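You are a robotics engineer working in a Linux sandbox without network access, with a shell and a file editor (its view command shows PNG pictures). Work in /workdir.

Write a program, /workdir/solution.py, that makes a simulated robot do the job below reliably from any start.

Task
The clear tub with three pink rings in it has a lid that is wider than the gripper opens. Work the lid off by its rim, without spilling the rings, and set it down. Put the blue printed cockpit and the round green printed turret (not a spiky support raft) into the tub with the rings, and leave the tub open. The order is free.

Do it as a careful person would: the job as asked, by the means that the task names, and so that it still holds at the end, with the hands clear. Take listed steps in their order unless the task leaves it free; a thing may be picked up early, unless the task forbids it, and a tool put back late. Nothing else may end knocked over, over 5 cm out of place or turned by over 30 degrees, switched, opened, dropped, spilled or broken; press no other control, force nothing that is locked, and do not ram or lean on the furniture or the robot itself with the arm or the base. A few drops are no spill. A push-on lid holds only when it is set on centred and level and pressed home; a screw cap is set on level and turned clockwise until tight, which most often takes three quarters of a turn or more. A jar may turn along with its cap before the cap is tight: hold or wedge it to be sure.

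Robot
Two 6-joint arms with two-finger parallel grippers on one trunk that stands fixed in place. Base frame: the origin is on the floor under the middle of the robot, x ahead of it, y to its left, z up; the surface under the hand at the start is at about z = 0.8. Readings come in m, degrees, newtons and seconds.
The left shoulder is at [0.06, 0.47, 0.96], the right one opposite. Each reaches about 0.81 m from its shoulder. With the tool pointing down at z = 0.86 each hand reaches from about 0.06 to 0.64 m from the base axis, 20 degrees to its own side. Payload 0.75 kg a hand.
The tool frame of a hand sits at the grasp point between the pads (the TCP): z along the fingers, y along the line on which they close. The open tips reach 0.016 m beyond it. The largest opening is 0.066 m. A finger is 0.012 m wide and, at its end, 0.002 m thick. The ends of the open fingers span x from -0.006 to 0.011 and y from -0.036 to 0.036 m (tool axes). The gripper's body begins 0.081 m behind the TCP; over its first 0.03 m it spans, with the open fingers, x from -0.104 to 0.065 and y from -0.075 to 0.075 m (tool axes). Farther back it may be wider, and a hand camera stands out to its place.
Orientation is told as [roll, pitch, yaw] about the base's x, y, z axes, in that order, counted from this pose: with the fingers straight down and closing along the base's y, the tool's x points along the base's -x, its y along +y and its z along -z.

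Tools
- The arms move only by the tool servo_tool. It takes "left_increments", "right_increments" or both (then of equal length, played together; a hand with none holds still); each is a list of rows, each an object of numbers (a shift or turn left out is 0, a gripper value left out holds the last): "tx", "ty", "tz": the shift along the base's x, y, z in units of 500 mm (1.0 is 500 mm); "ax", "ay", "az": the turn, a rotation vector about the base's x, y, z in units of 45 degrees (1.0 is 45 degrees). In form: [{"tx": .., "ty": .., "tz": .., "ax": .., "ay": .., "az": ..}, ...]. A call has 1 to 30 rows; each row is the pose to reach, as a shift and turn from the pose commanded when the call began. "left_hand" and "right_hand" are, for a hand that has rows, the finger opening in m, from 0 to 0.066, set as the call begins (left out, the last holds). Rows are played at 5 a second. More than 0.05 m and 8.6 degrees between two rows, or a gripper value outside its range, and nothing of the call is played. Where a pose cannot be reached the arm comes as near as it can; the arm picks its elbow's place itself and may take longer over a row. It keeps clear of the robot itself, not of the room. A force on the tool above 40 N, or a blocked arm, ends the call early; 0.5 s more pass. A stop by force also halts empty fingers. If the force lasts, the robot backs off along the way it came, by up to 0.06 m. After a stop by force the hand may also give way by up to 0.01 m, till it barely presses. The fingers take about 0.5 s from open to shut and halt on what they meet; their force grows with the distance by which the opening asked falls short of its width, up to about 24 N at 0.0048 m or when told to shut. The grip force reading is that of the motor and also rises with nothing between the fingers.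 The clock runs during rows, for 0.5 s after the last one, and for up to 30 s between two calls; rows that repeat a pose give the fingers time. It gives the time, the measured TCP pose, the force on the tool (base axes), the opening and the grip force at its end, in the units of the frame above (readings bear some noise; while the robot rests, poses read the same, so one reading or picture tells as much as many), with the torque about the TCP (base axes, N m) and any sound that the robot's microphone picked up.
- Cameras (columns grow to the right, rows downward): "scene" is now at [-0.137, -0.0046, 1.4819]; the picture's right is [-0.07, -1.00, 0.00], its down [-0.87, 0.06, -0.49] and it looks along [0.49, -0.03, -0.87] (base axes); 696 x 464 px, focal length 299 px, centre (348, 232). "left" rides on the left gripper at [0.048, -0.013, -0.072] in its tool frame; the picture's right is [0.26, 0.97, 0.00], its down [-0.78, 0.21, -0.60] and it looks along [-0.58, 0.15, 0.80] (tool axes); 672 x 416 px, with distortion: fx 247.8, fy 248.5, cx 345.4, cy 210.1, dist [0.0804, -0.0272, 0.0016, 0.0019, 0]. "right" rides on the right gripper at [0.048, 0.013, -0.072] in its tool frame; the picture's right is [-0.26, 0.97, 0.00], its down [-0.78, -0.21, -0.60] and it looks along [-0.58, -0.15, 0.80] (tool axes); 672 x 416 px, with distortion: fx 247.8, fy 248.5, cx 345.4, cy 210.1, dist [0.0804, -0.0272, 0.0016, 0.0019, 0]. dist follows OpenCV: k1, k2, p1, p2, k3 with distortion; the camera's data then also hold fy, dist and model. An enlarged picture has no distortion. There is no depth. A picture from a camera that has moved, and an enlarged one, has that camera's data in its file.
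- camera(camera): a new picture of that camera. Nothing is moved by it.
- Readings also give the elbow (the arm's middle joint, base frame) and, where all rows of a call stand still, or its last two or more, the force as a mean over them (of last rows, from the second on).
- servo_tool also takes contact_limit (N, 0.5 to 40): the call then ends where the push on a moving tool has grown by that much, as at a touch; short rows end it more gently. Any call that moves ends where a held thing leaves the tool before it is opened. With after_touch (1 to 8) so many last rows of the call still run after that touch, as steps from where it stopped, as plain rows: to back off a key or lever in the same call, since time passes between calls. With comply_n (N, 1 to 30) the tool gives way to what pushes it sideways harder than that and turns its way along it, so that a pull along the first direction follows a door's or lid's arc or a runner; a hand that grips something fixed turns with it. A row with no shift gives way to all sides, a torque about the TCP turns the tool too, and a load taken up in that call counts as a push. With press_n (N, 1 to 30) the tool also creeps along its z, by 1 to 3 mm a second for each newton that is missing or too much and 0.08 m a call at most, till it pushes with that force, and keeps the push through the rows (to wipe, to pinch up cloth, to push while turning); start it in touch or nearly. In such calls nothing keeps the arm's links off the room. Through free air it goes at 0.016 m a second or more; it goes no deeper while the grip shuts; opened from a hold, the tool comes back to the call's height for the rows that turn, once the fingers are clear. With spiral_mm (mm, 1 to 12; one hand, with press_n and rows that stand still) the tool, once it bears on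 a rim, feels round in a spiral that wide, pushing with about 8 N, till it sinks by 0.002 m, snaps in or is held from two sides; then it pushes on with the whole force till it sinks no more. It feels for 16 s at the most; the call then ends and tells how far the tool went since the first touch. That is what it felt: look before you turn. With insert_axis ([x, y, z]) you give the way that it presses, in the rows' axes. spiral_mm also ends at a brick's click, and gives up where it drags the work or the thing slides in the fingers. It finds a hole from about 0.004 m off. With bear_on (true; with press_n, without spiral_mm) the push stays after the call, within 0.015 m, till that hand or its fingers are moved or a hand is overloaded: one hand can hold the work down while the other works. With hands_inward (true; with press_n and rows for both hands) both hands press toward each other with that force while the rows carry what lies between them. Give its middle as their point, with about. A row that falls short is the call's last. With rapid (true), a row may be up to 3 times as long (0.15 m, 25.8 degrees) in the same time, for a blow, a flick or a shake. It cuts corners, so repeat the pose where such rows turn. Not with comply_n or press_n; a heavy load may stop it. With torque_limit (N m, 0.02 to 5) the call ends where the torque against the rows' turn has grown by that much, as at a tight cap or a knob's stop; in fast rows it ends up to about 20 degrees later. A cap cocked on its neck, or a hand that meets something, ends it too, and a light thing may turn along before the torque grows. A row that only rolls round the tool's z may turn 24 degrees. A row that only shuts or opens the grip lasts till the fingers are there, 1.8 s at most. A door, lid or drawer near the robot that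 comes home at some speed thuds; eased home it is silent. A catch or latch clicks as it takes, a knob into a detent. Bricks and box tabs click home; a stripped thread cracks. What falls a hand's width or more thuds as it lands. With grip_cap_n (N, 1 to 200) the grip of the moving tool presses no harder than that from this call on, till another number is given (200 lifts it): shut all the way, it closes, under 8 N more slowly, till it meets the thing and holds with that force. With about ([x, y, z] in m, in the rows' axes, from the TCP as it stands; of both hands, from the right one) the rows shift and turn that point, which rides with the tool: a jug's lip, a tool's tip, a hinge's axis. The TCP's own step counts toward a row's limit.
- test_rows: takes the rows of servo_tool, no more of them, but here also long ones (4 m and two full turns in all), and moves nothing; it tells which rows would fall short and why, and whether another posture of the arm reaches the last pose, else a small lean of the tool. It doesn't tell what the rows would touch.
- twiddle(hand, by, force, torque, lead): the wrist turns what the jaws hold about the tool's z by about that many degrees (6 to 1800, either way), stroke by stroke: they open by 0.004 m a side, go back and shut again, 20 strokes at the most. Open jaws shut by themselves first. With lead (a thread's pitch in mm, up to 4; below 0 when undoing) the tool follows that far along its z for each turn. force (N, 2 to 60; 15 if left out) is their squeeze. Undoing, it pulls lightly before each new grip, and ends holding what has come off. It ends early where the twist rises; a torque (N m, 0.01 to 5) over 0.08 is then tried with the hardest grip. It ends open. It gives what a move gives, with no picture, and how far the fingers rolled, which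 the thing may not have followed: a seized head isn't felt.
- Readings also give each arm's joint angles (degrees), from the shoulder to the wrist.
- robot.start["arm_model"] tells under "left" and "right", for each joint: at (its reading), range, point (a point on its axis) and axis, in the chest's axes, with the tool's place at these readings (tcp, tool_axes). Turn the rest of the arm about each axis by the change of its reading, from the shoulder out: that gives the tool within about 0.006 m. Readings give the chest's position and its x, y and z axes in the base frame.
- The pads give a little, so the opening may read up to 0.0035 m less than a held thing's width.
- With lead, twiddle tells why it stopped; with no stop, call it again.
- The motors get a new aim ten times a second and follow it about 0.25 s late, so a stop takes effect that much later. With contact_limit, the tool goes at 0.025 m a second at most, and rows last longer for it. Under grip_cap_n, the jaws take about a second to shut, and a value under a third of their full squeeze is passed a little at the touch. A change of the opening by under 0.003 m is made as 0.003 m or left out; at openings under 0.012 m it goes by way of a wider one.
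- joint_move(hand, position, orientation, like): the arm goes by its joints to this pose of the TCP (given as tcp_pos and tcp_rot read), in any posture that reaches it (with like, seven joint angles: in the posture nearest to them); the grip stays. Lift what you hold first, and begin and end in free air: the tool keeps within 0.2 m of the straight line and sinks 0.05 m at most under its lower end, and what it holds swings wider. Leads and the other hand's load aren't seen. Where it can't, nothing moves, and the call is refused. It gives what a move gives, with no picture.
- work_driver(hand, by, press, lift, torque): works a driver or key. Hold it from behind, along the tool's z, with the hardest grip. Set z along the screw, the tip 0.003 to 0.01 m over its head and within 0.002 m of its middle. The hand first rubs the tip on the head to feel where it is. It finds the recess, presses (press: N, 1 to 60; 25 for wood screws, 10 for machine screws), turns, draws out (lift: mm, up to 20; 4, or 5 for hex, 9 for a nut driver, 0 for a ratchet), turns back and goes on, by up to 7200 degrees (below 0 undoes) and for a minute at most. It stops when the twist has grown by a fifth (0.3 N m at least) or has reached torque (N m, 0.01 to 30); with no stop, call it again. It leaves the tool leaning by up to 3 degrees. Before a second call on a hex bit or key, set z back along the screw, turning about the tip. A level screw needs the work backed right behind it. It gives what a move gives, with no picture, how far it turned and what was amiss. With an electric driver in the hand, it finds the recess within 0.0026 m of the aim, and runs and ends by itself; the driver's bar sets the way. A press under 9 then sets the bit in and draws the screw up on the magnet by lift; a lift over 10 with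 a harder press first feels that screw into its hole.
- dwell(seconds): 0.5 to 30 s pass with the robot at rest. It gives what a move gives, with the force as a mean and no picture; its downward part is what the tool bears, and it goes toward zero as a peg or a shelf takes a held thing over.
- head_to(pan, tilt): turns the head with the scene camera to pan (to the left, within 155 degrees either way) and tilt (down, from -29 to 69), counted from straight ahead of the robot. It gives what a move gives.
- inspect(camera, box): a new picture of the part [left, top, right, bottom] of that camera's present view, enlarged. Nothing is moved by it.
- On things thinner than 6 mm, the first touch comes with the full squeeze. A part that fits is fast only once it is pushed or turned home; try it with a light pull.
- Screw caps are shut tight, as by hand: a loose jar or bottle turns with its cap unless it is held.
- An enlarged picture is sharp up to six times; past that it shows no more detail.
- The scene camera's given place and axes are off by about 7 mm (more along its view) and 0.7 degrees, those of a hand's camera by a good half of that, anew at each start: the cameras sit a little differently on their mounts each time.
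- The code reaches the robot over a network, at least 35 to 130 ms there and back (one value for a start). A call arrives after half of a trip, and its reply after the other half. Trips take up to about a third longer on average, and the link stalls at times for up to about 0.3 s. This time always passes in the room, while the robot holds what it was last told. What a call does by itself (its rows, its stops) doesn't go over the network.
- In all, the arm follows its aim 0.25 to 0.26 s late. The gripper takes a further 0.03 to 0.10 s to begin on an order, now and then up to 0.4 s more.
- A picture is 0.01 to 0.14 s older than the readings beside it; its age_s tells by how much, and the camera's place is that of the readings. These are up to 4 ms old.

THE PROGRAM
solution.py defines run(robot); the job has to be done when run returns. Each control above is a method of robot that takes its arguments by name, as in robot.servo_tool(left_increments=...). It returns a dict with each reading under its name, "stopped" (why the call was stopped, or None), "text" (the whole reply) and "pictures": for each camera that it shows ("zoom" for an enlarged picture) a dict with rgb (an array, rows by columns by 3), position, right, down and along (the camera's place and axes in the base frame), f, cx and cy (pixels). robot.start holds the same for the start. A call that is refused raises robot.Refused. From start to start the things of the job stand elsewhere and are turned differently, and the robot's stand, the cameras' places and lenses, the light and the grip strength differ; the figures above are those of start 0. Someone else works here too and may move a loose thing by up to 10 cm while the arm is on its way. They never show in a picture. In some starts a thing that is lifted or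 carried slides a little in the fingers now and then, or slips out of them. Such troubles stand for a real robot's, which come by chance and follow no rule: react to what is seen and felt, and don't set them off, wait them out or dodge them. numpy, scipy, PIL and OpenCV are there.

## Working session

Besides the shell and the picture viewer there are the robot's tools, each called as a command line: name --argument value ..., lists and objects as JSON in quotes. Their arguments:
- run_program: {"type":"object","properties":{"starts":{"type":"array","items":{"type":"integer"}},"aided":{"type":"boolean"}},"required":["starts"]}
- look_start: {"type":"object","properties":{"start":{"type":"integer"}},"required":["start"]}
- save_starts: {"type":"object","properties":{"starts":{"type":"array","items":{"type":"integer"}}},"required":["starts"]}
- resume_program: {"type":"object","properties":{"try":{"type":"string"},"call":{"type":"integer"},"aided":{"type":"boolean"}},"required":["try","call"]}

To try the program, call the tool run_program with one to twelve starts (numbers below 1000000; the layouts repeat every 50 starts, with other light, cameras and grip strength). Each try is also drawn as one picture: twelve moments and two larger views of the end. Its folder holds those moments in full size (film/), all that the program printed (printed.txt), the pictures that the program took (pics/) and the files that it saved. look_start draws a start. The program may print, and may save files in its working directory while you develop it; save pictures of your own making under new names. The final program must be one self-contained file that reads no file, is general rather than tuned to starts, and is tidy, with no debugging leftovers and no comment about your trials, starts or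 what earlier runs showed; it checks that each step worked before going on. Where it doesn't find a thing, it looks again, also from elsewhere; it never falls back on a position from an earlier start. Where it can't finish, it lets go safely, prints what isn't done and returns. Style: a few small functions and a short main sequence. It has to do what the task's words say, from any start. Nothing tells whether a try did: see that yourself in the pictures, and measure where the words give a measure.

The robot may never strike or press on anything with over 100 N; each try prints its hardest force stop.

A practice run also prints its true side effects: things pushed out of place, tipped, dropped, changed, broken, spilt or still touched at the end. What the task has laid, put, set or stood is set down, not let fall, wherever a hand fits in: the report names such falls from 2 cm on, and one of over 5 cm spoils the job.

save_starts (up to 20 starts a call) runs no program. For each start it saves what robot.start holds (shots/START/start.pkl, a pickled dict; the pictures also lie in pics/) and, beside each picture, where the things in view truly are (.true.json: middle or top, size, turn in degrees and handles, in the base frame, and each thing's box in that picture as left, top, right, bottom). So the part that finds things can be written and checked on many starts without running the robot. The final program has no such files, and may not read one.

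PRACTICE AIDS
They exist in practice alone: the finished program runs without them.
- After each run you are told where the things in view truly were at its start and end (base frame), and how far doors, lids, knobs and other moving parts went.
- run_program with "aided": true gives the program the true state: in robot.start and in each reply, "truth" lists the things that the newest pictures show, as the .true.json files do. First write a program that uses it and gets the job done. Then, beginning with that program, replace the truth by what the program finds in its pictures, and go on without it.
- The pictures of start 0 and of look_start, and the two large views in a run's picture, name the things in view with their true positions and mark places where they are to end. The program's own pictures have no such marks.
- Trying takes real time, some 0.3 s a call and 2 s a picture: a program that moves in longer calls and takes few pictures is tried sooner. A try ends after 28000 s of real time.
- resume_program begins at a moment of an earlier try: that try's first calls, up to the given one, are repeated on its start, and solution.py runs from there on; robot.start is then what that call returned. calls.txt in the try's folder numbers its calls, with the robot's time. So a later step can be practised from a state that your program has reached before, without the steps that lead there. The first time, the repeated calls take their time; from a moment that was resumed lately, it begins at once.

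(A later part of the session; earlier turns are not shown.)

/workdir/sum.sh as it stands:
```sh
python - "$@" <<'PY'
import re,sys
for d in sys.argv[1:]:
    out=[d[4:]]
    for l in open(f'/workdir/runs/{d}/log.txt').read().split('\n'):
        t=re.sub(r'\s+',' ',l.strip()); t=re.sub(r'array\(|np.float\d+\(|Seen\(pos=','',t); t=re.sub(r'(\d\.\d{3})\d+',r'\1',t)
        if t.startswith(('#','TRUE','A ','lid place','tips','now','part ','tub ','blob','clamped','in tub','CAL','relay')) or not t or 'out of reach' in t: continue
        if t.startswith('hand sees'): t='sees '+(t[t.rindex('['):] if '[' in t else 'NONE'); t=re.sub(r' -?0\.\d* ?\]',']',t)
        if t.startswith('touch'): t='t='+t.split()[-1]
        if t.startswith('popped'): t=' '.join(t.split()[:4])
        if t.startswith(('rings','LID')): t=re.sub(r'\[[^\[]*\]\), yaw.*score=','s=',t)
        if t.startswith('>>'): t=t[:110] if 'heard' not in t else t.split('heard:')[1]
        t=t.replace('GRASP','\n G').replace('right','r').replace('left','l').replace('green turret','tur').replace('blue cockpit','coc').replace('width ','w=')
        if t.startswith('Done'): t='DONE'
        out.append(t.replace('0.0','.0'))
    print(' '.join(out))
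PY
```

run_program --starts '[85969,257958,186473,610111,769525,404972,624827,891870,168066,941300,409514,22457]'

```text
start 85969: the program ran to its end; ended at 302 s after 222 calls; force stops 0; side effects: none; picture: runs/042_start85969/film.png
truly, at the start (base frame, m): print tub middle [0.38, -0.2, 0.836], turned -90.0 degrees; printed cockpit middle [0.346, -0.049, 0.812], turned -27.0 degrees; printed turret middle [0.412, 0.142, 0.814], turned -45.0 degrees; print tub lid middle [0.38, -0.2, 0.87], turned -90.0 degrees; printed collar middle [0.343, -0.253, 0.825], turned -91.0 degrees; printed collar middle [0.343, -0.201, 0.825], turned -91.0 degrees; support raft middle [0.535, -0.425, 0.812], turned -50.0 degrees; printed collar middle [0.344, -0.149, 0.825], turned -91.0 degrees; printed hull middle [0.6, -0.33, 0.815], turned -90.0 degrees; plastic scraper middle [0.598, -0.16, 0.803], turned -15.0 degrees; beaker middle [0.64, -0.5, 0.845], turned -90.0 degrees; support raft middle [0.535, 0.105, 0.81], turned -110.0 degrees; masking tape middle [0.54, -0.575, 0.809], turned -90.0 degrees; sanding block middle [0.704, -0.22, 0.815], turned -90.0 degrees; turret print middle [0.64, 0.032, 0.921], turned -90.0 degrees; cockpit print middle [0.64, -0.03, 0.918], turned -90.0 degrees
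truly, at the end (base frame, m): print tub middle [0.377, -0.198, 0.836], turned -89.0 degrees; printed cockpit middle [0.402, -0.243, 0.815], turned -78.0 degrees; printed turret middle [0.402, -0.185, 0.817], turned -76.0 degrees; print tub lid middle [0.382, -0.449, 0.805], turned -90.0 degrees; printed collar middle [0.34, -0.252, 0.825], turned -91.0 degrees; printed collar middle [0.34, -0.201, 0.825], turned -91.0 degrees; support raft middle [0.535, -0.425, 0.812], turned -50.0 degrees; masking tape middle [0.54, -0.575, 0.809], turned -90.0 degrees; printed collar middle [0.341, -0.149, 0.825], turned -90.0 degrees; printed collar middle [0.57, 0.56, 0.813], turned -50.0 degrees; printed hull middle [0.6, -0.33, 0.815], turned -90.0 degrees; beaker middle [0.64, -0.5, 0.845], turned -90.0 degrees; sponge middle [0.56, -0.66, 0.816]
truly, parts that move: kitchen scale tare button slides from 0 (shut) to 2 (open) mm: -0 at the start, -0 to -0 on the way, -0 at the end; stirrer knob turns from 0 (shut) to 180 (open) degrees: 0 at the start, 0 to 0 on the way, 0 at the end
Done: the lid is off and set down, and the cockpit and the turret are in the tub.

start 257958: the program ran to its end; ended at 289 s after 223 calls; force stops 0; side effects: none; picture: runs/042_start257958/film.png
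truly, at the start (base frame, m): print tub middle [0.38, -0.2, 0.836], turned -90.0 degrees; printed cockpit middle [0.352, 0.168, 0.812], turned -38.0 degrees; printed turret middle [0.562, 0.015, 0.814], turned -23.0 degrees; print tub lid middle [0.38, -0.2, 0.87], turned -90.0 degrees; printed collar middle [0.343, -0.253, 0.825], turned -91.0 degrees; printed collar middle [0.343, -0.201, 0.825], turned -91.0 degrees; printed collar middle [0.344, -0.149, 0.825], turned -91.0 degrees; support raft middle [0.535, -0.425, 0.812], turned -50.0 degrees; printed hull middle [0.6, -0.33, 0.815], turned -90.0 degrees; plastic scraper middle [0.598, -0.16, 0.803], turned -15.0 degrees; support raft middle [0.535, 0.105, 0.81], turned -110.0 degrees; turret print middle [0.64, 0.032, 0.921], turned -90.0 degrees; cockpit print middle [0.64, -0.03, 0.918], turned -90.0 degrees; beaker middle [0.64, -0.5, 0.845], turned -90.0 degrees; loaded build plate middle [0.64, 0.0, 0.856], turned -90.0 degrees; masking tape middle [0.54, -0.575, 0.809], turned -90.0 degrees
truly, at the end (base frame, m): print tub middle [0.381, -0.196, 0.836], turned -90.0 degrees; printed cockpit middle [0.397, -0.23, 0.815], turned 94.0 degrees; printed turret middle [0.412, -0.181, 0.817], turned -69.0 degrees; print tub lid middle [0.388, -0.441, 0.805], turned -90.0 degrees; printed collar middle [0.344, -0.249, 0.825], turned -91.0 degrees; support raft middle [0.535, -0.425, 0.812], turned -50.0 degrees; printed collar middle [0.345, -0.197, 0.825], turned -92.0 degrees; masking tape middle [0.54, -0.575, 0.809], turned -90.0 degrees; printed collar middle [0.346, -0.145, 0.825], turned -91.0 degrees; printed collar middle [0.57, 0.56, 0.813], turned -50.0 degrees; sponge middle [0.56, -0.66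, 0.816]; beaker middle [0.64, -0.5, 0.845], turned -90.0 degrees; printed hull middle [0.6, -0.33, 0.815], turned -90.0 degrees
truly, parts that move: kitchen scale tare button slides from 0 (shut) to 2 (open) mm: -0 at the start, -0 to -0 on the way, -0 at the end; stirrer knob turns from 0 (shut) to 180 (open) degrees: 0 at the start, 0 to 0 on the way, 0 at the end
Done: the lid is off and set down, and the cockpit and the turret are in the tub.

start 186473: the program ran to its end; ended at 284 s after 222 calls; force stops 0; side effects: none; picture: runs/042_start186473/film.png
truly, at the start (base frame, m): print tub middle [0.38, -0.15, 0.836], turned -90.0 degrees; printed cockpit middle [0.368, 0.236, 0.812], turned 77.0 degrees; printed turret middle [0.342, 0.096, 0.814], turned -11.0 degrees; print tub lid middle [0.38, -0.15, 0.87], turned -90.0 degrees; printed collar middle [0.343, -0.151, 0.825], turned -91.0 degrees; printed collar middle [0.344, -0.099, 0.825], turned -91.0 degrees; printed collar middle [0.343, -0.203, 0.825], turned -91.0 degrees; plastic scraper middle [0.598, -0.109, 0.803], turned -15.0 degrees; cockpit print middle [0.64, 0.02, 0.918], turned -90.0 degrees; printed hull middle [0.6, -0.28, 0.815], turned -90.0 degrees; support raft middle [0.535, 0.155, 0.81], turned -110.0 degrees; support raft middle [0.535, -0.375, 0.812], turned -50.0 degrees; loaded build plate middle [0.64, 0.05, 0.856], turned -90.0 degrees; turret print middle [0.64, 0.082, 0.921], turned -90.0 degrees; sanding block middle [0.704, -0.17, 0.815], turned -90.0 degrees
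truly, at the end (base frame, m): print tub middle [0.384, -0.148, 0.836], turned -90.0 degrees; printed cockpit middle [0.406, -0.126, 0.815], turned 89.0 degrees; printed turret middle [0.406, -0.173, 0.817], turned -74.0 degrees; print tub lid middle [0.387, -0.399, 0.805], turned -90.0 degrees; printed collar middle [0.347, -0.201, 0.825], turned -91.0 degrees; support raft middle [0.535, -0.375, 0.812], turned -50.0 degrees; masking tape middle [0.54, -0.525, 0.809], turned -90.0 degrees; printed collar middle [0.349, -0.149, 0.825], turned -91.0 degrees; sponge middle [0.56, -0.61, 0.816]; beaker middle [0.64, -0.45, 0.845], turned -90.0 degrees; printed collar middle [0.57, 0.61, 0.813], turned -50.0 degrees; printed collar middle [0.349, -0.098, 0.825], turned -91.0 degrees; printed hull middle [0.6, -0.28, 0.815], turned -90.0 degrees
truly, parts that move: kitchen scale tare button slides from 0 (shut) to 2 (open) mm: -0 at the start, -0 to -0 on the way, -0 at the end; stirrer knob turns from 0 (shut) to 180 (open) degrees: 0 at the start, 0 to 0 on the way, 0 at the end
Done: the lid is off and set down, and the cockpit and the turret are in the tub.

start 610111: the program ran to its end; ended at 310 s after 232 calls; force stops 0; side effects: none; picture: runs/042_start610111/film.png
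truly, at the start (base frame, m): print tub middle [0.33, -0.2, 0.836], turned -90.0 degrees; printed cockpit middle [0.377, 0.183, 0.812], turned -128.0 degrees; printed turret middle [0.418, -0.027, 0.814], turned 63.0 degrees; print tub lid middle [0.33, -0.2, 0.87], turned -90.0 degrees; printed collar middle [0.293, -0.253, 0.825], turned -91.0 degrees; support raft middle [0.485, -0.425, 0.812], turned -50.0 degrees; printed hull middle [0.55, -0.33, 0.815], turned -90.0 degrees; printed collar middle [0.294, -0.149, 0.825], turned -91.0 degrees; printed collar middle [0.293, -0.201, 0.825], turned -91.0 degrees; support raft middle [0.485, 0.105, 0.81], turned -110.0 degrees; turret print middle [0.59, 0.032, 0.921], turned -90.0 degrees; beaker middle [0.59, -0.5, 0.845], turned -90.0 degrees; cockpit print middle [0.59, -0.03, 0.918], turned -90.0 degrees; plastic scraper middle [0.548, -0.16, 0.803], turned -15.0 degrees; loaded build plate middle [0.59, 0.0, 0.856], turned -90.0 degrees; masking tape middle [0.49, -0.575, 0.809], turned -90.0 degrees
truly, at the end (base frame, m): print tub middle [0.326, -0.2, 0.836], turned -90.0 degrees; printed cockpit middle [0.349, -0.171, 0.815], turned 95.0 degrees; printed turret middle [0.344, -0.234, 0.817], turned 148.0 degrees; print tub lid middle [0.336, -0.45, 0.805], turned -90.0 degrees; printed collar middle [0.289, -0.254, 0.825], turned -91.0 degrees; support raft middle [0.485, -0.425, 0.812], turned -50.0 degrees; printed collar middle [0.29, -0.203, 0.825], turned -91.0 degrees; masking tape middle [0.49, -0.575, 0.809], turned -90.0 degrees; printed collar middle [0.52, 0.56, 0.813], turned -50.0 degrees; beaker middle [0.59, -0.5, 0.845], turned -90.0 degrees; printed collar middle [0.291, -0.15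, 0.825], turned -91.0 degrees; printed hull middle [0.55, -0.33, 0.815], turned -90.0 degrees; sponge middle [0.51, -0.66, 0.816]; support raft middle [0.61, 0.4, 0.808], turned -25.0 degrees; curing chamber door middle [0.694, 0.545, 0.948], turned to 0.0 degrees (shut 0.0, open 115.0); steel parts tray middle [0.57, 0.25, 0.81], turned -88.0 degrees
truly, parts that move: kitchen scale tare button slides from 0 (shut) to 2 (open) mm: -0 at the start, -0 to -0 on the way, -0 at the end; curing chamber door turns from 0 (shut) to 115 (open) degrees: 0 at the start, 0 to 0 on the way, 0 at the end; stirrer knob turns from 0 (shut) to 180 (open) degrees: 0 at the start, 0 to 0 on the way, 0 at the end
Done: the lid is off and set down, and the cockpit and the turret are in the tub.

start 769525: the program ran to its end; ended at 345 s after 265 calls; force stops 0; side effects: none; picture: runs/042_start769525/film.png
truly, at the start (base frame, m): print tub middle [0.43, -0.2, 0.836], turned -90.0 degrees; printed cockpit middle [0.329, 0.085, 0.812], turned 61.0 degrees; printed turret middle [0.468, 0.072, 0.814], turned -110.0 degrees; print tub lid middle [0.43, -0.2, 0.87], turned -90.0 degrees; printed collar middle [0.393, -0.201, 0.825], turned -91.0 degrees; printed collar middle [0.393, -0.253, 0.825], turned -91.0 degrees; printed collar middle [0.394, -0.149, 0.825], turned -91.0 degrees; plastic scraper middle [0.648, -0.159, 0.803], turned -15.0 degrees; support raft middle [0.585, -0.425, 0.812], turned -50.0 degrees; support raft middle [0.585, 0.105, 0.81], turned -110.0 degrees; printed hull middle [0.65, -0.33, 0.815], turned -90.0 degrees; cockpit print middle [0.69, -0.03, 0.918], turned -90.0 degrees; turret print middle [0.69, 0.032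, 0.921], turned -90.0 degrees; loaded build plate middle [0.69, 0.0, 0.856], turned -90.0 degrees
truly, at the end (base frame, m): print tub middle [0.424, -0.202, 0.836], turned -90.0 degrees; printed cockpit middle [0.442, -0.178, 0.815], turned 91.0 degrees; printed turret middle [0.441, -0.233, 0.817], turned -98.0 degrees; print tub lid middle [0.429, -0.45, 0.805], turned -90.0 degrees; printed collar middle [0.386, -0.256, 0.825], turned -94.0 degrees; printed collar middle [0.387, -0.204, 0.825], turned -89.0 degrees; support raft middle [0.585, -0.425, 0.812], turned -50.0 degrees; printed collar middle [0.388, -0.151, 0.825], turned -91.0 degrees; masking tape middle [0.59, -0.575, 0.809], turned -90.0 degrees; printed collar middle [0.62, 0.56, 0.813], turned -50.0 degrees
truly, parts that move: kitchen scale tare button slides from 0 (shut) to 2 (open) mm: -0 at the start, -0 to -0 on the way, -0 at the end; stirrer knob turns from 0 (shut) to 180 (open) degrees: 0 at the start, 0 to 0 on the way, 0 at the end
Done: the lid is off and set down, and the cockpit and the turret are in the tub.

start 404972: the program ran to its end; ended at 301 s after 221 calls; force stops 0; side effects: none; picture: runs/042_start404972/film.png
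truly, at the start (base frame, m): print tub middle [0.33, -0.2, 0.836], turned -90.0 degrees; printed cockpit middle [0.376, 0.179, 0.812], turned 105.0 degrees; printed turret middle [0.299, -0.027, 0.814], turned -51.0 degrees; print tub lid middle [0.33, -0.2, 0.87], turned -90.0 degrees; printed collar middle [0.293, -0.253, 0.825], turned -91.0 degrees; printed collar middle [0.293, -0.201, 0.825], turned -91.0 degrees; printed collar middle [0.294, -0.149, 0.825], turned -91.0 degrees; support raft middle [0.485, 0.105, 0.81], turned -110.0 degrees; turret print middle [0.59, 0.032, 0.921], turned -90.0 degrees; cockpit print middle [0.59, -0.03, 0.918], turned -90.0 degrees; loaded build plate middle [0.59, 0.0, 0.856], turned -90.0 degrees; printed hull middle [0.55, -0.33, 0.815], turned -90.0 degrees; support raft middle [0.485, -0.425, 0.812], turned -50.0 degrees; plastic scraper middle [0.548, -0.16, 0.803], turned -15.0 degrees; printed cockpit middle [0.57, 0.21, 0.814], turned -70.0 degrees; steel parts tray middle [0.57, 0.25, 0.81], turned -88.0 degrees
truly, at the end (base frame, m): print tub middle [0.327, -0.203, 0.836], turned -89.0 degrees; printed cockpit middle [0.347, -0.175, 0.815], turned -89.0 degrees; printed turret middle [0.347, -0.228, 0.817], turned -141.0 degrees; print tub lid middle [0.334, -0.452, 0.805], turned -90.0 degrees; printed collar middle [0.29, -0.258, 0.825], turned -90.0 degrees; support raft middle [0.485, -0.425, 0.812], turned -50.0 degrees; printed collar middle [0.29, -0.206, 0.825], turned -90.0 degrees; masking tape middle [0.49, -0.575, 0.809], turned -90.0 degrees; printed collar middle [0.52, 0.56, 0.813], turned -50.0 degrees; printed collar middle [0.29, -0.154, 0.825], turned -90.0 degrees; beaker middle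 [0.59, -0.5, 0.845], turned -90.0 degrees; printed hull middle [0.55, -0.33, 0.815], turned -90.0 degrees; sponge middle [0.51, -0.66, 0.816]; support raft middle [0.61, 0.4, 0.808], turned -25.0 degrees; steel parts tray middle [0.57, 0.25, 0.81], turned -88.0 degrees; curing chamber door middle [0.694, 0.545, 0.948], turned to 0.0 degrees (shut 0.0, open 115.0)
truly, parts that move: curing chamber door turns from 0 (shut) to 115 (open) degrees: 0 at the start, 0 to 0 on the way, 0 at the end; kitchen scale tare button slides from 0 (shut) to 2 (open) mm: -0 at the start, -0 to -0 on the way, -0 at the end; stirrer knob turns from 0 (shut) to 180 (open) degrees: 0 at the start, 0 to 0 on the way, 0 at the end
Done: the lid is off and set down, and the cockpit and the turret are in the tub.

start 624827: the program ran to its end; ended at 285 s after 226 calls; force stops 0; side effects: none; picture: runs/042_start624827/film.png
truly, at the start (base frame, m): print tub middle [0.33, -0.15, 0.836], turned -90.0 degrees; printed cockpit middle [0.332, 0.21, 0.812], turned -60.0 degrees; printed turret middle [0.481, 0.021, 0.814], turned -1.0 degrees; print tub lid middle [0.33, -0.15, 0.87], turned -90.0 degrees; printed collar middle [0.293, -0.203, 0.825], turned -91.0 degrees; printed collar middle [0.293, -0.151, 0.825], turned -91.0 degrees; printed collar middle [0.294, -0.099, 0.825], turned -91.0 degrees; support raft middle [0.485, 0.155, 0.81], turned -110.0 degrees; turret print middle [0.59, 0.082, 0.921], turned -90.0 degrees; cockpit print middle [0.59, 0.02, 0.918], turned -90.0 degrees; loaded build plate middle [0.59, 0.05, 0.856], turned -90.0 degrees; printed hull middle [0.55, -0.28, 0.815], turned -90.0 degrees; support raft middle [0.485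, -0.375, 0.812], turned -50.0 degrees; plastic scraper middle [0.548, -0.109, 0.803], turned -15.0 degrees; printed cockpit middle [0.57, 0.26, 0.814], turned -70.0 degrees; sanding block middle [0.654, -0.17, 0.815], turned -90.0 degrees
truly, at the end (base frame, m): print tub middle [0.331, -0.151, 0.836], turned -91.0 degrees; printed cockpit middle [0.353, -0.178, 0.815], turned -92.0 degrees; printed turret middle [0.352, -0.117, 0.817], turned -64.0 degrees; print tub lid middle [0.333, -0.399, 0.805], turned -92.0 degrees; support raft middle [0.485, -0.375, 0.812], turned -50.0 degrees; masking tape middle [0.49, -0.525, 0.809], turned -90.0 degrees; printed collar middle [0.292, -0.203, 0.825], turned -92.0 degrees; sponge middle [0.51, -0.61, 0.816]; beaker middle [0.59, -0.45, 0.845], turned -90.0 degrees; printed collar middle [0.295, -0.152, 0.825], turned -92.0 degrees; printed collar middle [0.52, 0.61, 0.813], turned -50.0 degrees; printed hull middle [0.55, -0.28, 0.815], turned -90.0 degrees; support raft middle [0.61, 0.45, 0.808], turned -25.0 degrees; steel parts tray middle [0.57, 0.3, 0.81], turned -88.0 degrees; printed collar middle [0.297, -0.1, 0.825], turned -92.0 degrees; printed cockpit middle [0.57, 0.26, 0.814], turned -70.0 degrees
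truly, parts that move: kitchen scale tare button slides from 0 (shut) to 2 (open) mm: -0 at the start, -0 to -0 on the way, -0 at the end; stirrer knob turns from 0 (shut) to 180 (open) degrees: 0 at the start, 0 to 0 on the way, 0 at the end
Done: the lid is off and set down, and the cockpit and the turret are in the tub.

start 891870: the program ran to its end; ended at 321 s after 253 calls; force stops 0; side effects: none; picture: runs/042_start891870/film.png
truly, at the start (base frame, m): print tub middle [0.38, -0.1, 0.836], turned -90.0 degrees; printed cockpit middle [0.401, 0.162, 0.812], turned -174.0 degrees; printed turret middle [0.338, 0.171, 0.814], turned -83.0 degrees; print tub lid middle [0.38, -0.1, 0.87], turned -90.0 degrees; printed collar middle [0.343, -0.153, 0.825], turned -91.0 degrees; printed collar middle [0.343, -0.101, 0.825], turned -91.0 degrees; printed collar middle [0.344, -0.049, 0.825], turned -91.0 degrees; support raft middle [0.535, 0.205, 0.81], turned -110.0 degrees; turret print middle [0.64, 0.132, 0.921], turned -90.0 degrees; cockpit print middle [0.64, 0.07, 0.918], turned -90.0 degrees; loaded build plate middle [0.64, 0.1, 0.856], turned -90.0 degrees; support raft middle [0.535, -0.325, 0.812], turned -50.0 degrees; printed hull middle [0.6, -0.23, 0.815], turned -90.0 degrees; plastic scraper middle [0.598, -0.059, 0.803], turned -15.0 degrees; printed cockpit middle [0.62, 0.31, 0.814], turned -70.0 degrees; steel parts tray middle [0.62, 0.35, 0.81], turned -88.0 degrees
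truly, at the end (base frame, m): print tub middle [0.384, -0.103, 0.836], turned -90.0 degrees; printed cockpit middle [0.404, -0.084, 0.815], turned -91.0 degrees; printed turret middle [0.411, -0.139, 0.817], turned -112.0 degrees; print tub lid middle [0.383, -0.346, 0.805], turned -88.0 degrees; masking tape middle [0.54, -0.475, 0.809], turned -90.0 degrees; support raft middle [0.535, -0.325, 0.812], turned -50.0 degrees; printed collar middle [0.346, -0.156, 0.825], turned -91.0 degrees; sponge middle [0.56, -0.56, 0.816]; printed collar middle [0.347, -0.104, 0.825], turned -92.0 degrees; beaker middle [0.64, -0.4, 0.845], turned -90.0 degrees; support raft middle [0.535, 0.205, 0.81], turned -110.0 degrees; printed collar middle [0.57, 0.66, 0.813], turned -50.0 degrees
truly, parts that move: kitchen scale tare button slides from 0 (shut) to 2 (open) mm: -0 at the start, -0 to -0 on the way, -0 at the end; stirrer knob turns from 0 (shut) to 180 (open) degrees: 0 at the start, 0 to 0 on the way, 0 at the end
Done: the lid is off and set down, and the cockpit and the turret are in the tub.

start 168066: the program ran to its end; ended at 354 s after 273 calls; force stops 0; side effects: none; picture: runs/042_start168066/film.png
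truly, at the start (base frame, m): print tub middle [0.38, -0.15, 0.836], turned -90.0 degrees; printed cockpit middle [0.274, 0.18, 0.812], turned -35.0 degrees; printed turret middle [0.365, 0.166, 0.814], turned -99.0 degrees; print tub lid middle [0.38, -0.15, 0.87], turned -90.0 degrees; printed collar middle [0.343, -0.151, 0.825], turned -91.0 degrees; printed collar middle [0.344, -0.099, 0.825], turned -91.0 degrees; printed collar middle [0.343, -0.203, 0.825], turned -91.0 degrees; support raft middle [0.535, 0.155, 0.81], turned -110.0 degrees; cockpit print middle [0.64, 0.02, 0.918], turned -90.0 degrees; plastic scraper middle [0.598, -0.109, 0.803], turned -15.0 degrees; printed hull middle [0.6, -0.28, 0.815], turned -90.0 degrees; turret print middle [0.64, 0.082, 0.921], turned -90.0 degrees; loaded build plate middle [0.64, 0.05, 0.856], turned -90.0 degrees; support raft middle [0.535, -0.375, 0.812], turned -50.0 degrees; sanding block middle [0.704, -0.17, 0.815], turned -90.0 degrees
truly, at the end (base frame, m): print tub middle [0.382, -0.153, 0.836], turned -89.0 degrees; printed cockpit middle [0.405, -0.124, 0.815], turned -87.0 degrees; printed turret middle [0.405, -0.176, 0.817], turned -134.0 degrees; print tub lid middle [0.395, -0.401, 0.805], turned -90.0 degrees; printed collar middle [0.346, -0.208, 0.825], turned -90.0 degrees; support raft middle [0.535, -0.375, 0.812], turned -50.0 degrees; masking tape middle [0.54, -0.525, 0.809], turned -90.0 degrees; printed collar middle [0.346, -0.156, 0.825], turned -90.0 degrees; sponge middle [0.56, -0.61, 0.816]; printed collar middle [0.57, 0.61, 0.813], turned -50.0 degrees; beaker middle [0.64, -0.45, 0.845], turned -90.0 degrees; printed collar middle [0.345, -0.104, 0.825], turned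 -90.0 degrees; printed hull middle [0.6, -0.28, 0.815], turned -90.0 degrees
truly, parts that move: kitchen scale tare button slides from 0 (shut) to 2 (open) mm: -0 at the start, -0 to -0 on the way, -0 at the end; stirrer knob turns from 0 (shut) to 180 (open) degrees: 0 at the start, 0 to 0 on the way, 0 at the end
Done: the lid is off and set down, and the cockpit and the turret are in the tub.

start 941300: the program ran to its end; ended at 339 s after 256 calls; force stops 0; side effects: none; picture: runs/042_start941300/film.png
truly, at the start (base frame, m): print tub middle [0.33, -0.1, 0.836], turned -90.0 degrees; printed cockpit middle [0.375, 0.044, 0.812], turned -170.0 degrees; printed turret middle [0.401, 0.211, 0.814], turned -140.0 degrees; print tub lid middle [0.33, -0.1, 0.87], turned -90.0 degrees; printed collar middle [0.293, -0.101, 0.825], turned -91.0 degrees; printed collar middle [0.293, -0.153, 0.825], turned -91.0 degrees; printed collar middle [0.294, -0.049, 0.825], turned -91.0 degrees; turret print middle [0.59, 0.132, 0.921], turned -90.0 degrees; support raft middle [0.485, 0.205, 0.81], turned -110.0 degrees; cockpit print middle [0.59, 0.07, 0.918], turned -90.0 degrees; loaded build plate middle [0.59, 0.1, 0.856], turned -90.0 degrees; printed hull middle [0.55, -0.23, 0.815], turned -90.0 degrees; plastic scraper middle [0.548, -0.059, 0.803], turned -15.0 degrees; support raft middle [0.485, -0.325, 0.812], turned -50.0 degrees; printed cockpit middle [0.57, 0.31, 0.814], turned -70.0 degrees; steel parts tray middle [0.57, 0.35, 0.81], turned -88.0 degrees
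truly, at the end (base frame, m): print tub middle [0.325, -0.114, 0.836], turned -90.0 degrees; printed cockpit middle [0.345, -0.096, 0.815], turned -84.0 degrees; printed turret middle [0.348, -0.152, 0.817], turned -117.0 degrees; print tub lid middle [0.328, -0.351, 0.805], turned -90.0 degrees; masking tape middle [0.49, -0.475, 0.809], turned -90.0 degrees; support raft middle [0.485, -0.325, 0.812], turned -50.0 degrees; sponge middle [0.51, -0.56, 0.816]; printed collar middle [0.287, -0.168, 0.825], turned -91.0 degrees; beaker middle [0.59, -0.4, 0.845], turned -90.0 degrees; steel parts tray middle [0.57, 0.35, 0.81], turned -88.0 degrees; printed collar middle [0.52, 0.66, 0.813], turned -50.0 degrees; printed collar middle [0.288, -0.115, 0.825], turned -91.0 degrees; printed cockpit middle [0.57, 0.31, 0.814], turned -70.0 degrees; support raft middle [0.485, 0.205, 0.81], turned -110.0 degrees; support raft middle [0.61, 0.5, 0.808], turned -25.0 degrees; printed hull middle [0.55, -0.23, 0.815], turned -90.0 degrees
truly, parts that move: kitchen scale tare button slides from 0 (shut) to 2 (open) mm: -0 at the start, -0 to -0 on the way, -0 at the end; stirrer knob turns from 0 (shut) to 180 (open) degrees: 0 at the start, 0 to 0 on the way, 0 at the end
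Done: the lid is off and set down, and the cockpit and the turret are in the tub.

start 409514: the program ran to its end; ended at 317 s after 236 calls; force stops 0; side effects: none; picture: runs/042_start409514/film.png
truly, at the start (base frame, m): print tub middle [0.33, -0.15, 0.836], turned -90.0 degrees; printed cockpit middle [0.224, 0.191, 0.812], turned -75.0 degrees; printed turret middle [0.447, -0.026, 0.814], turned -137.0 degrees; print tub lid middle [0.33, -0.15, 0.87], turned -90.0 degrees; printed collar middle [0.293, -0.203, 0.825], turned -91.0 degrees; printed collar middle [0.293, -0.151, 0.825], turned -91.0 degrees; printed collar middle [0.294, -0.099, 0.825], turned -91.0 degrees; support raft middle [0.485, 0.155, 0.81], turned -110.0 degrees; turret print middle [0.59, 0.082, 0.921], turned -90.0 degrees; cockpit print middle [0.59, 0.02, 0.918], turned -90.0 degrees; loaded build plate middle [0.59, 0.05, 0.856], turned -90.0 degrees; support raft middle [0.485, -0.375, 0.812], turned -50.0 degrees; printed hull middle [0.55, -0.28, 0.815], turned -90.0 degrees; plastic scraper middle [0.548, -0.109, 0.803], turned -15.0 degrees; printed cockpit middle [0.57, 0.26, 0.814], turned -70.0 degrees; steel parts tray middle [0.57, 0.3, 0.81], turned -88.0 degrees
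truly, at the end (base frame, m): print tub middle [0.331, -0.15, 0.836], turned -89.0 degrees; printed cockpit middle [0.346, -0.18, 0.815], turned 93.0 degrees; printed turret middle [0.347, -0.118, 0.817], turned 145.0 degrees; print tub lid middle [0.339, -0.397, 0.805], turned -90.0 degrees; support raft middle [0.485, -0.375, 0.812], turned -50.0 degrees; masking tape middle [0.49, -0.525, 0.809], turned -90.0 degrees; printed collar middle [0.294, -0.205, 0.825], turned -91.0 degrees; sponge middle [0.51, -0.61, 0.816]; beaker middle [0.59, -0.45, 0.845], turned -90.0 degrees; printed collar middle [0.294, -0.153, 0.825], turned -91.0 degrees; printed collar middle [0.52, 0.61, 0.813], turned -50.0 degrees; printed hull middle [0.55, -0.28, 0.815], turned -90.0 degrees; steel parts tray middle [0.57, 0.3, 0.81], turned -88.0 degrees; support raft middle [0.61, 0.45, 0.808], turned -25.0 degrees; printed collar middle [0.295, -0.102, 0.825], turned -90.0 degrees; printed cockpit middle [0.57, 0.26, 0.814], turned -70.0 degrees
truly, parts that move: kitchen scale tare button slides from 0 (shut) to 2 (open) mm: -0 at the start, -0 to -0 on the way, -0 at the end; stirrer knob turns from 0 (shut) to 180 (open) degrees: 0 at the start, 0 to 0 on the way, 0 at the end
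Done: the lid is off and set down, and the cockpit and the turret are in the tub.

start 22457: the program ran to its end; ended at 382 s after 300 calls; force stops 0; side effects: none; picture: runs/042_start22457/film.png
truly, at the start (base frame, m): print tub middle [0.38, -0.2, 0.836], turned -90.0 degrees; printed cockpit middle [0.274, 0.133, 0.812], turned 63.0 degrees; printed turret middle [0.471, 0.124, 0.814], turned 72.0 degrees; print tub lid middle [0.38, -0.2, 0.87], turned -90.0 degrees; printed collar middle [0.343, -0.253, 0.825], turned -91.0 degrees; printed collar middle [0.343, -0.201, 0.825], turned -91.0 degrees; printed collar middle [0.344, -0.149, 0.825], turned -91.0 degrees; support raft middle [0.535, -0.425, 0.812], turned -50.0 degrees; printed hull middle [0.6, -0.33, 0.815], turned -90.0 degrees; support raft middle [0.535, 0.105, 0.81], turned -110.0 degrees; plastic scraper middle [0.598, -0.16, 0.803], turned -15.0 degrees; turret print middle [0.64, 0.032, 0.921], turned -90.0 degrees; cockpit print middle [0.64, -0.03, 0.918], turned -90.0 degrees; loaded build plate middle [0.64, 0.0, 0.856], turned -90.0 degrees; sanding block middle [0.704, -0.22, 0.815], turned -90.0 degrees; beaker middle [0.64, -0.5, 0.845], turned -90.0 degrees
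truly, at the end (base frame, m): print tub middle [0.383, -0.204, 0.836], turned -90.0 degrees; printed cockpit middle [0.405, -0.176, 0.815], turned 85.0 degrees; printed turret middle [0.402, -0.226, 0.817], turned 24.0 degrees; print tub lid middle [0.38, -0.444, 0.805], turned -91.0 degrees; printed collar middle [0.346, -0.257, 0.825], turned -91.0 degrees; printed collar middle [0.347, -0.204, 0.825], turned -89.0 degrees; support raft middle [0.535, -0.425, 0.812], turned -50.0 degrees; masking tape middle [0.54, -0.575, 0.809], turned -90.0 degrees; printed collar middle [0.349, -0.15, 0.825], turned -92.0 degrees; printed collar middle [0.57, 0.56, 0.813], turned -50.0 degrees; printed hull middle [0.6, -0.33, 0.815], turned -90.0 degrees; beaker middle [0.64, -0.5, 0.845], turned -90.0 degrees; sponge middle [0.56, -0.66, 0.816]
truly, parts that move: kitchen scale tare button slides from 0 (shut) to 2 (open) mm: -0 at the start, -0 to -0 on the way, -0 at the end; stirrer knob turns from 0 (shut) to 180 (open) degrees: 0 at the start, 0 to 0 on the way, 0 at the end
Done: the lid is off and set down, and the cockpit and the turret are in the tub.
```

```bash
cd /workdir; ./sum.sh $(ls runs | grep ^042)
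```

```text
start168066  pop popped True toe 4.5  snap  pop popped True toe 1.5 rings [-.004 .008] LID 0.385 [.005 .008 0. ] 0.5 
 G l tur .02 [0.367 0.163] 0 -45 tilt0 head [-0. -0.] sees [-.010 .014] sees [.003 .000] t=.000 miss .003 .001 w=.036 put l -.000 
 G r tur .013 [0.307 .015] 4 18 tilt-2 head [-0. 0.] sees [-.005 .008] sees [ .000 -.001] t=.002 miss .000 -.002 w=.036 over tub 0.33 [0. .001] put r .007 
 G l coc -.011 [0.275 0.176] 0 59 tilt0 head [-0. -0.] sees [-.003 .013] sees [ .003 -0.] t=.000 miss -.001 -.004 w=.031 put l .001 
 G r coc .008 [0.306 .031] 0 -66 tilt0 head [-0. 0.] sees [-.005 .010] sees [-.000 .000] t=.001 miss .000 -.000 w=.031 over tub 0.35 [0. 0.] put r .004 DONE
start186473  pop popped True toe 4.5 rings [-.002 .009] LID 0.333 [.007 .012 0. ] 1.0 
 G r tur .008 [0.338 .09 ] 20 64 tilt0 head None sees [.001 .003] sees [.002 .000] t=.003 miss .001 -.001 w=.035 over tub 0.3 [0. 0.] put r .010 
 G l coc .019 [0.362 0.232] 0 -8 tilt0 head [-0. -0.] sees [.006 .007] sees [-.003 -.000] t=.000 miss -.003 -.001 w=.030 put l .000 
 G r coc .015 [0.306 .015] 0 -62 tilt0 head [-.002 .002] sees [-.003 .007] sees [.001 .000] t=.003 miss .000 .001 w=.030 over tub 0.34 [0. 0.] put r .008 DONE
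start22457  pop popped True toe 4.5  snap popped False toe 1.5  pop  snap  pop popped True toe 7.5 rings [-.002 .007] LID 0.480 [-.005 .018 0. ] -1.0 
 G l tur .019 [0.455 0.109] 0 -27 tilt0 head [-.001 -0. ] sees [.015 .027] sees [ .001 -.003] t=.001 miss .001 -.004 w=.035 put l .000 
 G r tur .019 [ 0.301 -.029] 0 1 tilt0 head [-0. 0.] sees [.009 .020] sees [ .001 -.002] t=-.001 miss -.001 -.001 w=.036 over tub 0.3 [0. .001] put r .001 
 G l coc -.000 [0.26 0.118] 0 -5 tilt0 head [-0. -0.] sees [.017 .027] sees [-.001 -.002] t=.001 miss -.003 -.003 t=.002 miss -.006 .007 t=.001 miss -.001 .002 w=.030 put l .001 
 G r coc .013 [ 0.297 -.029] 0 -68 tilt0 head [0. 0.] sees [.012 .024] sees [ .000 -.001] t=-.000 miss -.001 -.002 w=.030 over tub 0.32 [0. 0.] put r .007 DONE
start257958  pop popped True toe 4.5 rings [-.003 .007] LID 0.474 [.013 .018 0. ] .0 
 G l coc .019 [0.35 0.162] 0 -127 tilt0 head [0. 0.] sees [ .006 -.000] sees [-.000 .001] t=.002 miss -.003 -.003 w=.031 put l .004 
 G r coc .016 [ 0.309 -.029] 0 -65 tilt0 head [-0. 0.] sees [-.010 .011] sees [ .003 -.001] t=.006 miss .000 .003 w=.030 over tub 0.32 [-.001 0. ] put r .009 
 G r tur -.033 [0.561 .007] 40 44 tilt0 head None sees [ .010 -.006] sees [.005 .001] t=.007 miss -.001 -.000 w=.034 over tub 0.29 [-.001 0. ] put r .017 DONE
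start404972  pop popped True toe 4.5 rings [-.004 .008] LID 0.453 [.003 .011 0. ] 0.5 
 G r tur .019 [ 0.288 -.038] 0 92 tilt0 head None sees [.008 .009] sees [ .000 -.000] t=.000 miss .000 .001 w=.035 over tub 0.3 [0. 0.] put r .009 
 G l coc .019 [0.362 0.165] 0 16 tilt0 head [-0. 0.] sees [.016 .012] sees [-.003 -.000] t=-.000 miss -.004 -.000 w=.031 put l .002 
 G r coc .019 [ 0.283 -.027] 0 120 tilt0 head [-.001 .002] sees [.009 .008] sees [ .000 -.001] t=.000 miss -.001 -.000 w=.031 over tub 0.29 [0. 0.] put r .003 DONE
start409514  pop popped True toe 4.5 rings [-.004 .008] LID 0.422 [.009 .009 0. ] -0.5 
 G l coc -.000 [0.223 0.189] 12 14 tilt-3 head [ 0. -0.] sees [.000 .005] sees [-.000 -.000] t=.000 miss -.004 -.001 w=.030 put l .009 
 G r coc .019 [0.281 .023] 0 116 tilt0 head [-.004 .002] sees [-.009 .005] sees [ .003 -.002] t=.007 miss -.008 -.000 t=.007 miss -.004 .006 t=.007 miss -.004 .003 w=.030 over tub 0.35 [0. .001] put r .008 
 G r tur -.011 [ 0.45 -.031] 8 78 tilt2 head [-.001 0. ] sees [-.009 .011] sees [ .002 -.002] t=.004 miss .000 -.003 w=.035 over tub 0.39 [-.001 0. ] put r .007 DONE
start610111  pop popped True toe 4.5 rings [-.004 .007] LID 0.479 [.001 .011 0. ] .0 
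 G r tur .017 [ 0.415 -.033] 0 -84 tilt0 head [0. 0.] sees [.000 .015] sees [-0. -.000] t=.000 miss .001 .001 w=.035 over tub 0.27 [0. 0.] put r .003 
 G l coc .019 [0.374 0.179] 0 -36 tilt0 head [ 0. -0.] sees [.002 .002] sees [-.002 .001] t=.000 miss -.002 -.000 w=.030 put l .000 
 G r coc .016 [ 0.28 -.036] 4 117 tilt0 head [0. 0.] sees [.000 .011] sees [ .000 -.002] t=-.001 miss -.006 .004 t=-.000 miss -.006 .008 t=-.001 miss -.002 .002 w=.030 over tub 0.29 [-.002 .001] put r .006 DONE
start624827  pop popped True toe 4.5 rings [-.003 .008] LID 0.357 [.003 .012 0. ] -1.0 
 G l coc .019 [0.34 0.203] 0 31 tilt0 head [0. 0.] sees [-.016 -.003] sees [.000 .002] t=.003 miss .000 .001 w=.030 put l .007 
 G r coc .018 [0.285 .024] 0 -65 tilt0 head [-0. 0.] sees [-.010 .009] sees [-.001 .002] t=-.003 miss -.002 -.001 w=.030 over tub 0.31 [0. .001] put r .003 
 G r tur -.016 [0.491 .018] 24 65 tilt-6 head [-0. 0.] sees [-.007 .007] sees [-.001 -.000] t=-.000 miss .003 -.000 w=.036 over tub 0.32 [-.001 0. ] put r .008 DONE
start769525  pop popped True toe 4.5 rings [-.004 .006] LID 0.381 [-.003 .011 0. ] .0 
 G l tur .016 [0.468 .065] 8 -45 tilt0 head [0. 0.] sees [-.001 .010] sees [.000 .000] t=-.000 miss .005 -.000 t=-.000 miss -.001 -.000 w=.036 put l .000 
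 G r tur .016 [0.359 .002] 0 -32 tilt0 head [0. 0.] sees [-.002 .006] sees [ .000 -.000] t=.001 miss -.002 .000 w=.036 over tub 0.27 [0. 0.] put r .003 
 G l coc .002 [0.331 .08 ] 0 -26 tilt0 head [-0. -0.] sees [-.003 .009] sees [-.000 .000] t=-.000 miss -.001 -.001 w=.031 put l -.000 
 G r coc .011 [0.359 .005] 0 -66 tilt0 head [-.001 .001] sees [-.002 .007] sees [-0. .001] t=.001 miss -.003 -.000 w=.031 over tub 0.28 [ 0. -.001] put r .003 DONE
start85969  pop popped True toe 4.5 rings [-.004 .01 ] LID 0.406 [-.004 .006 0. ] -0.5 
 G r coc .015 [ 0.335 -.043] 8 62 tilt0 head [-0. -0.] sees [.014 .004] sees [ .000 -.000] t=.002 miss -.004 .000 w=.031 over tub 0.25 [0. .001] put r .007 
 G l tur .02 [0.404 0.136] 0 -44 tilt0 head [-0. -0.] sees [.013 .012] sees [-.002 -.000] t=.001 miss .000 -.003 w=.035 put l .001 
 G r tur .019 [ 0.296 -.032] 0 17 tilt0 head [-0. -0.] sees [ .012 -.000] sees [.000 .000] t=.002 miss .002 -.000 w=.036 over tub 0.25 [-.001 0. ] put r .004 DONE
start891870  pop popped True toe 4.5 rings [-.004 .007] LID 0.422 [-.006 .012 0. ] 2.0 
 G l tur .019 [0.335 0.17 ] 0 -17 tilt0 head [-0. -0.] sees [-.000 -.004] sees [-.000 -.000] t=-.000 miss .001 .002 w=.036 put l -.000 
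 G l coc .019 [0.398 0.16 ] 0 -87 tilt0 head [-0. 0.] sees [ .002 -.000] sees [-.001 .001] t=-.000 miss -.001 .000 w=.030 put l -.000 
 G r tur .001 [0.288 .041] 4 -24 tilt2 head [-0. -0.] sees [ .009 -.010] sees [-.000 .002] t=-.000 miss .000 .004 w=.035 over tub 0.29 [0. 0.] put r .004 
 G r coc -.012 [0.361 .055] 8 -67 tilt7 head [-.007 .009] sees [ .010 -.007] sees [-.001 .002] t=-.001 miss -.003 .002 w=.030 over tub 0.3 [-.002 0. ] put r .013 DONE
start941300  pop popped True toe 4.5 rings [-.003 .009] LID 0.345 [-.004 .011 0. ] -0.5 
 G l tur .019 [0.418 0.216] 0 -20 tilt0 head [0. 0.] sees [-.019 -.018] sees [-.003 .004] t=.002 miss -.001 .004 w=.035 put l .002 
 G r tur .010 [0.282 .065] 0 -68 tilt0 head [-0. -.001] sees [-.014 -.006] sees [ .001 -.001] t=.004 miss -.002 .001 w=.036 over tub 0.33 [-.001 0. ] put r .005 
 G l coc .014 [0.389 .045] 8 -81 tilt-2 head [0. 0.] sees [-.017 -.014] sees [-.000 .007] t=.001 miss -.003 .002 w=.030 put l .002 
 G r coc .013 [0.283 .062] 0 -73 tilt0 head [-0. 0.] sees [-.013 -.004] sees [ .001 -.000] t=.004 miss -.004 .001 w=.031 over tub 0.33 [-.001 0. ] put r .006 DONE
```

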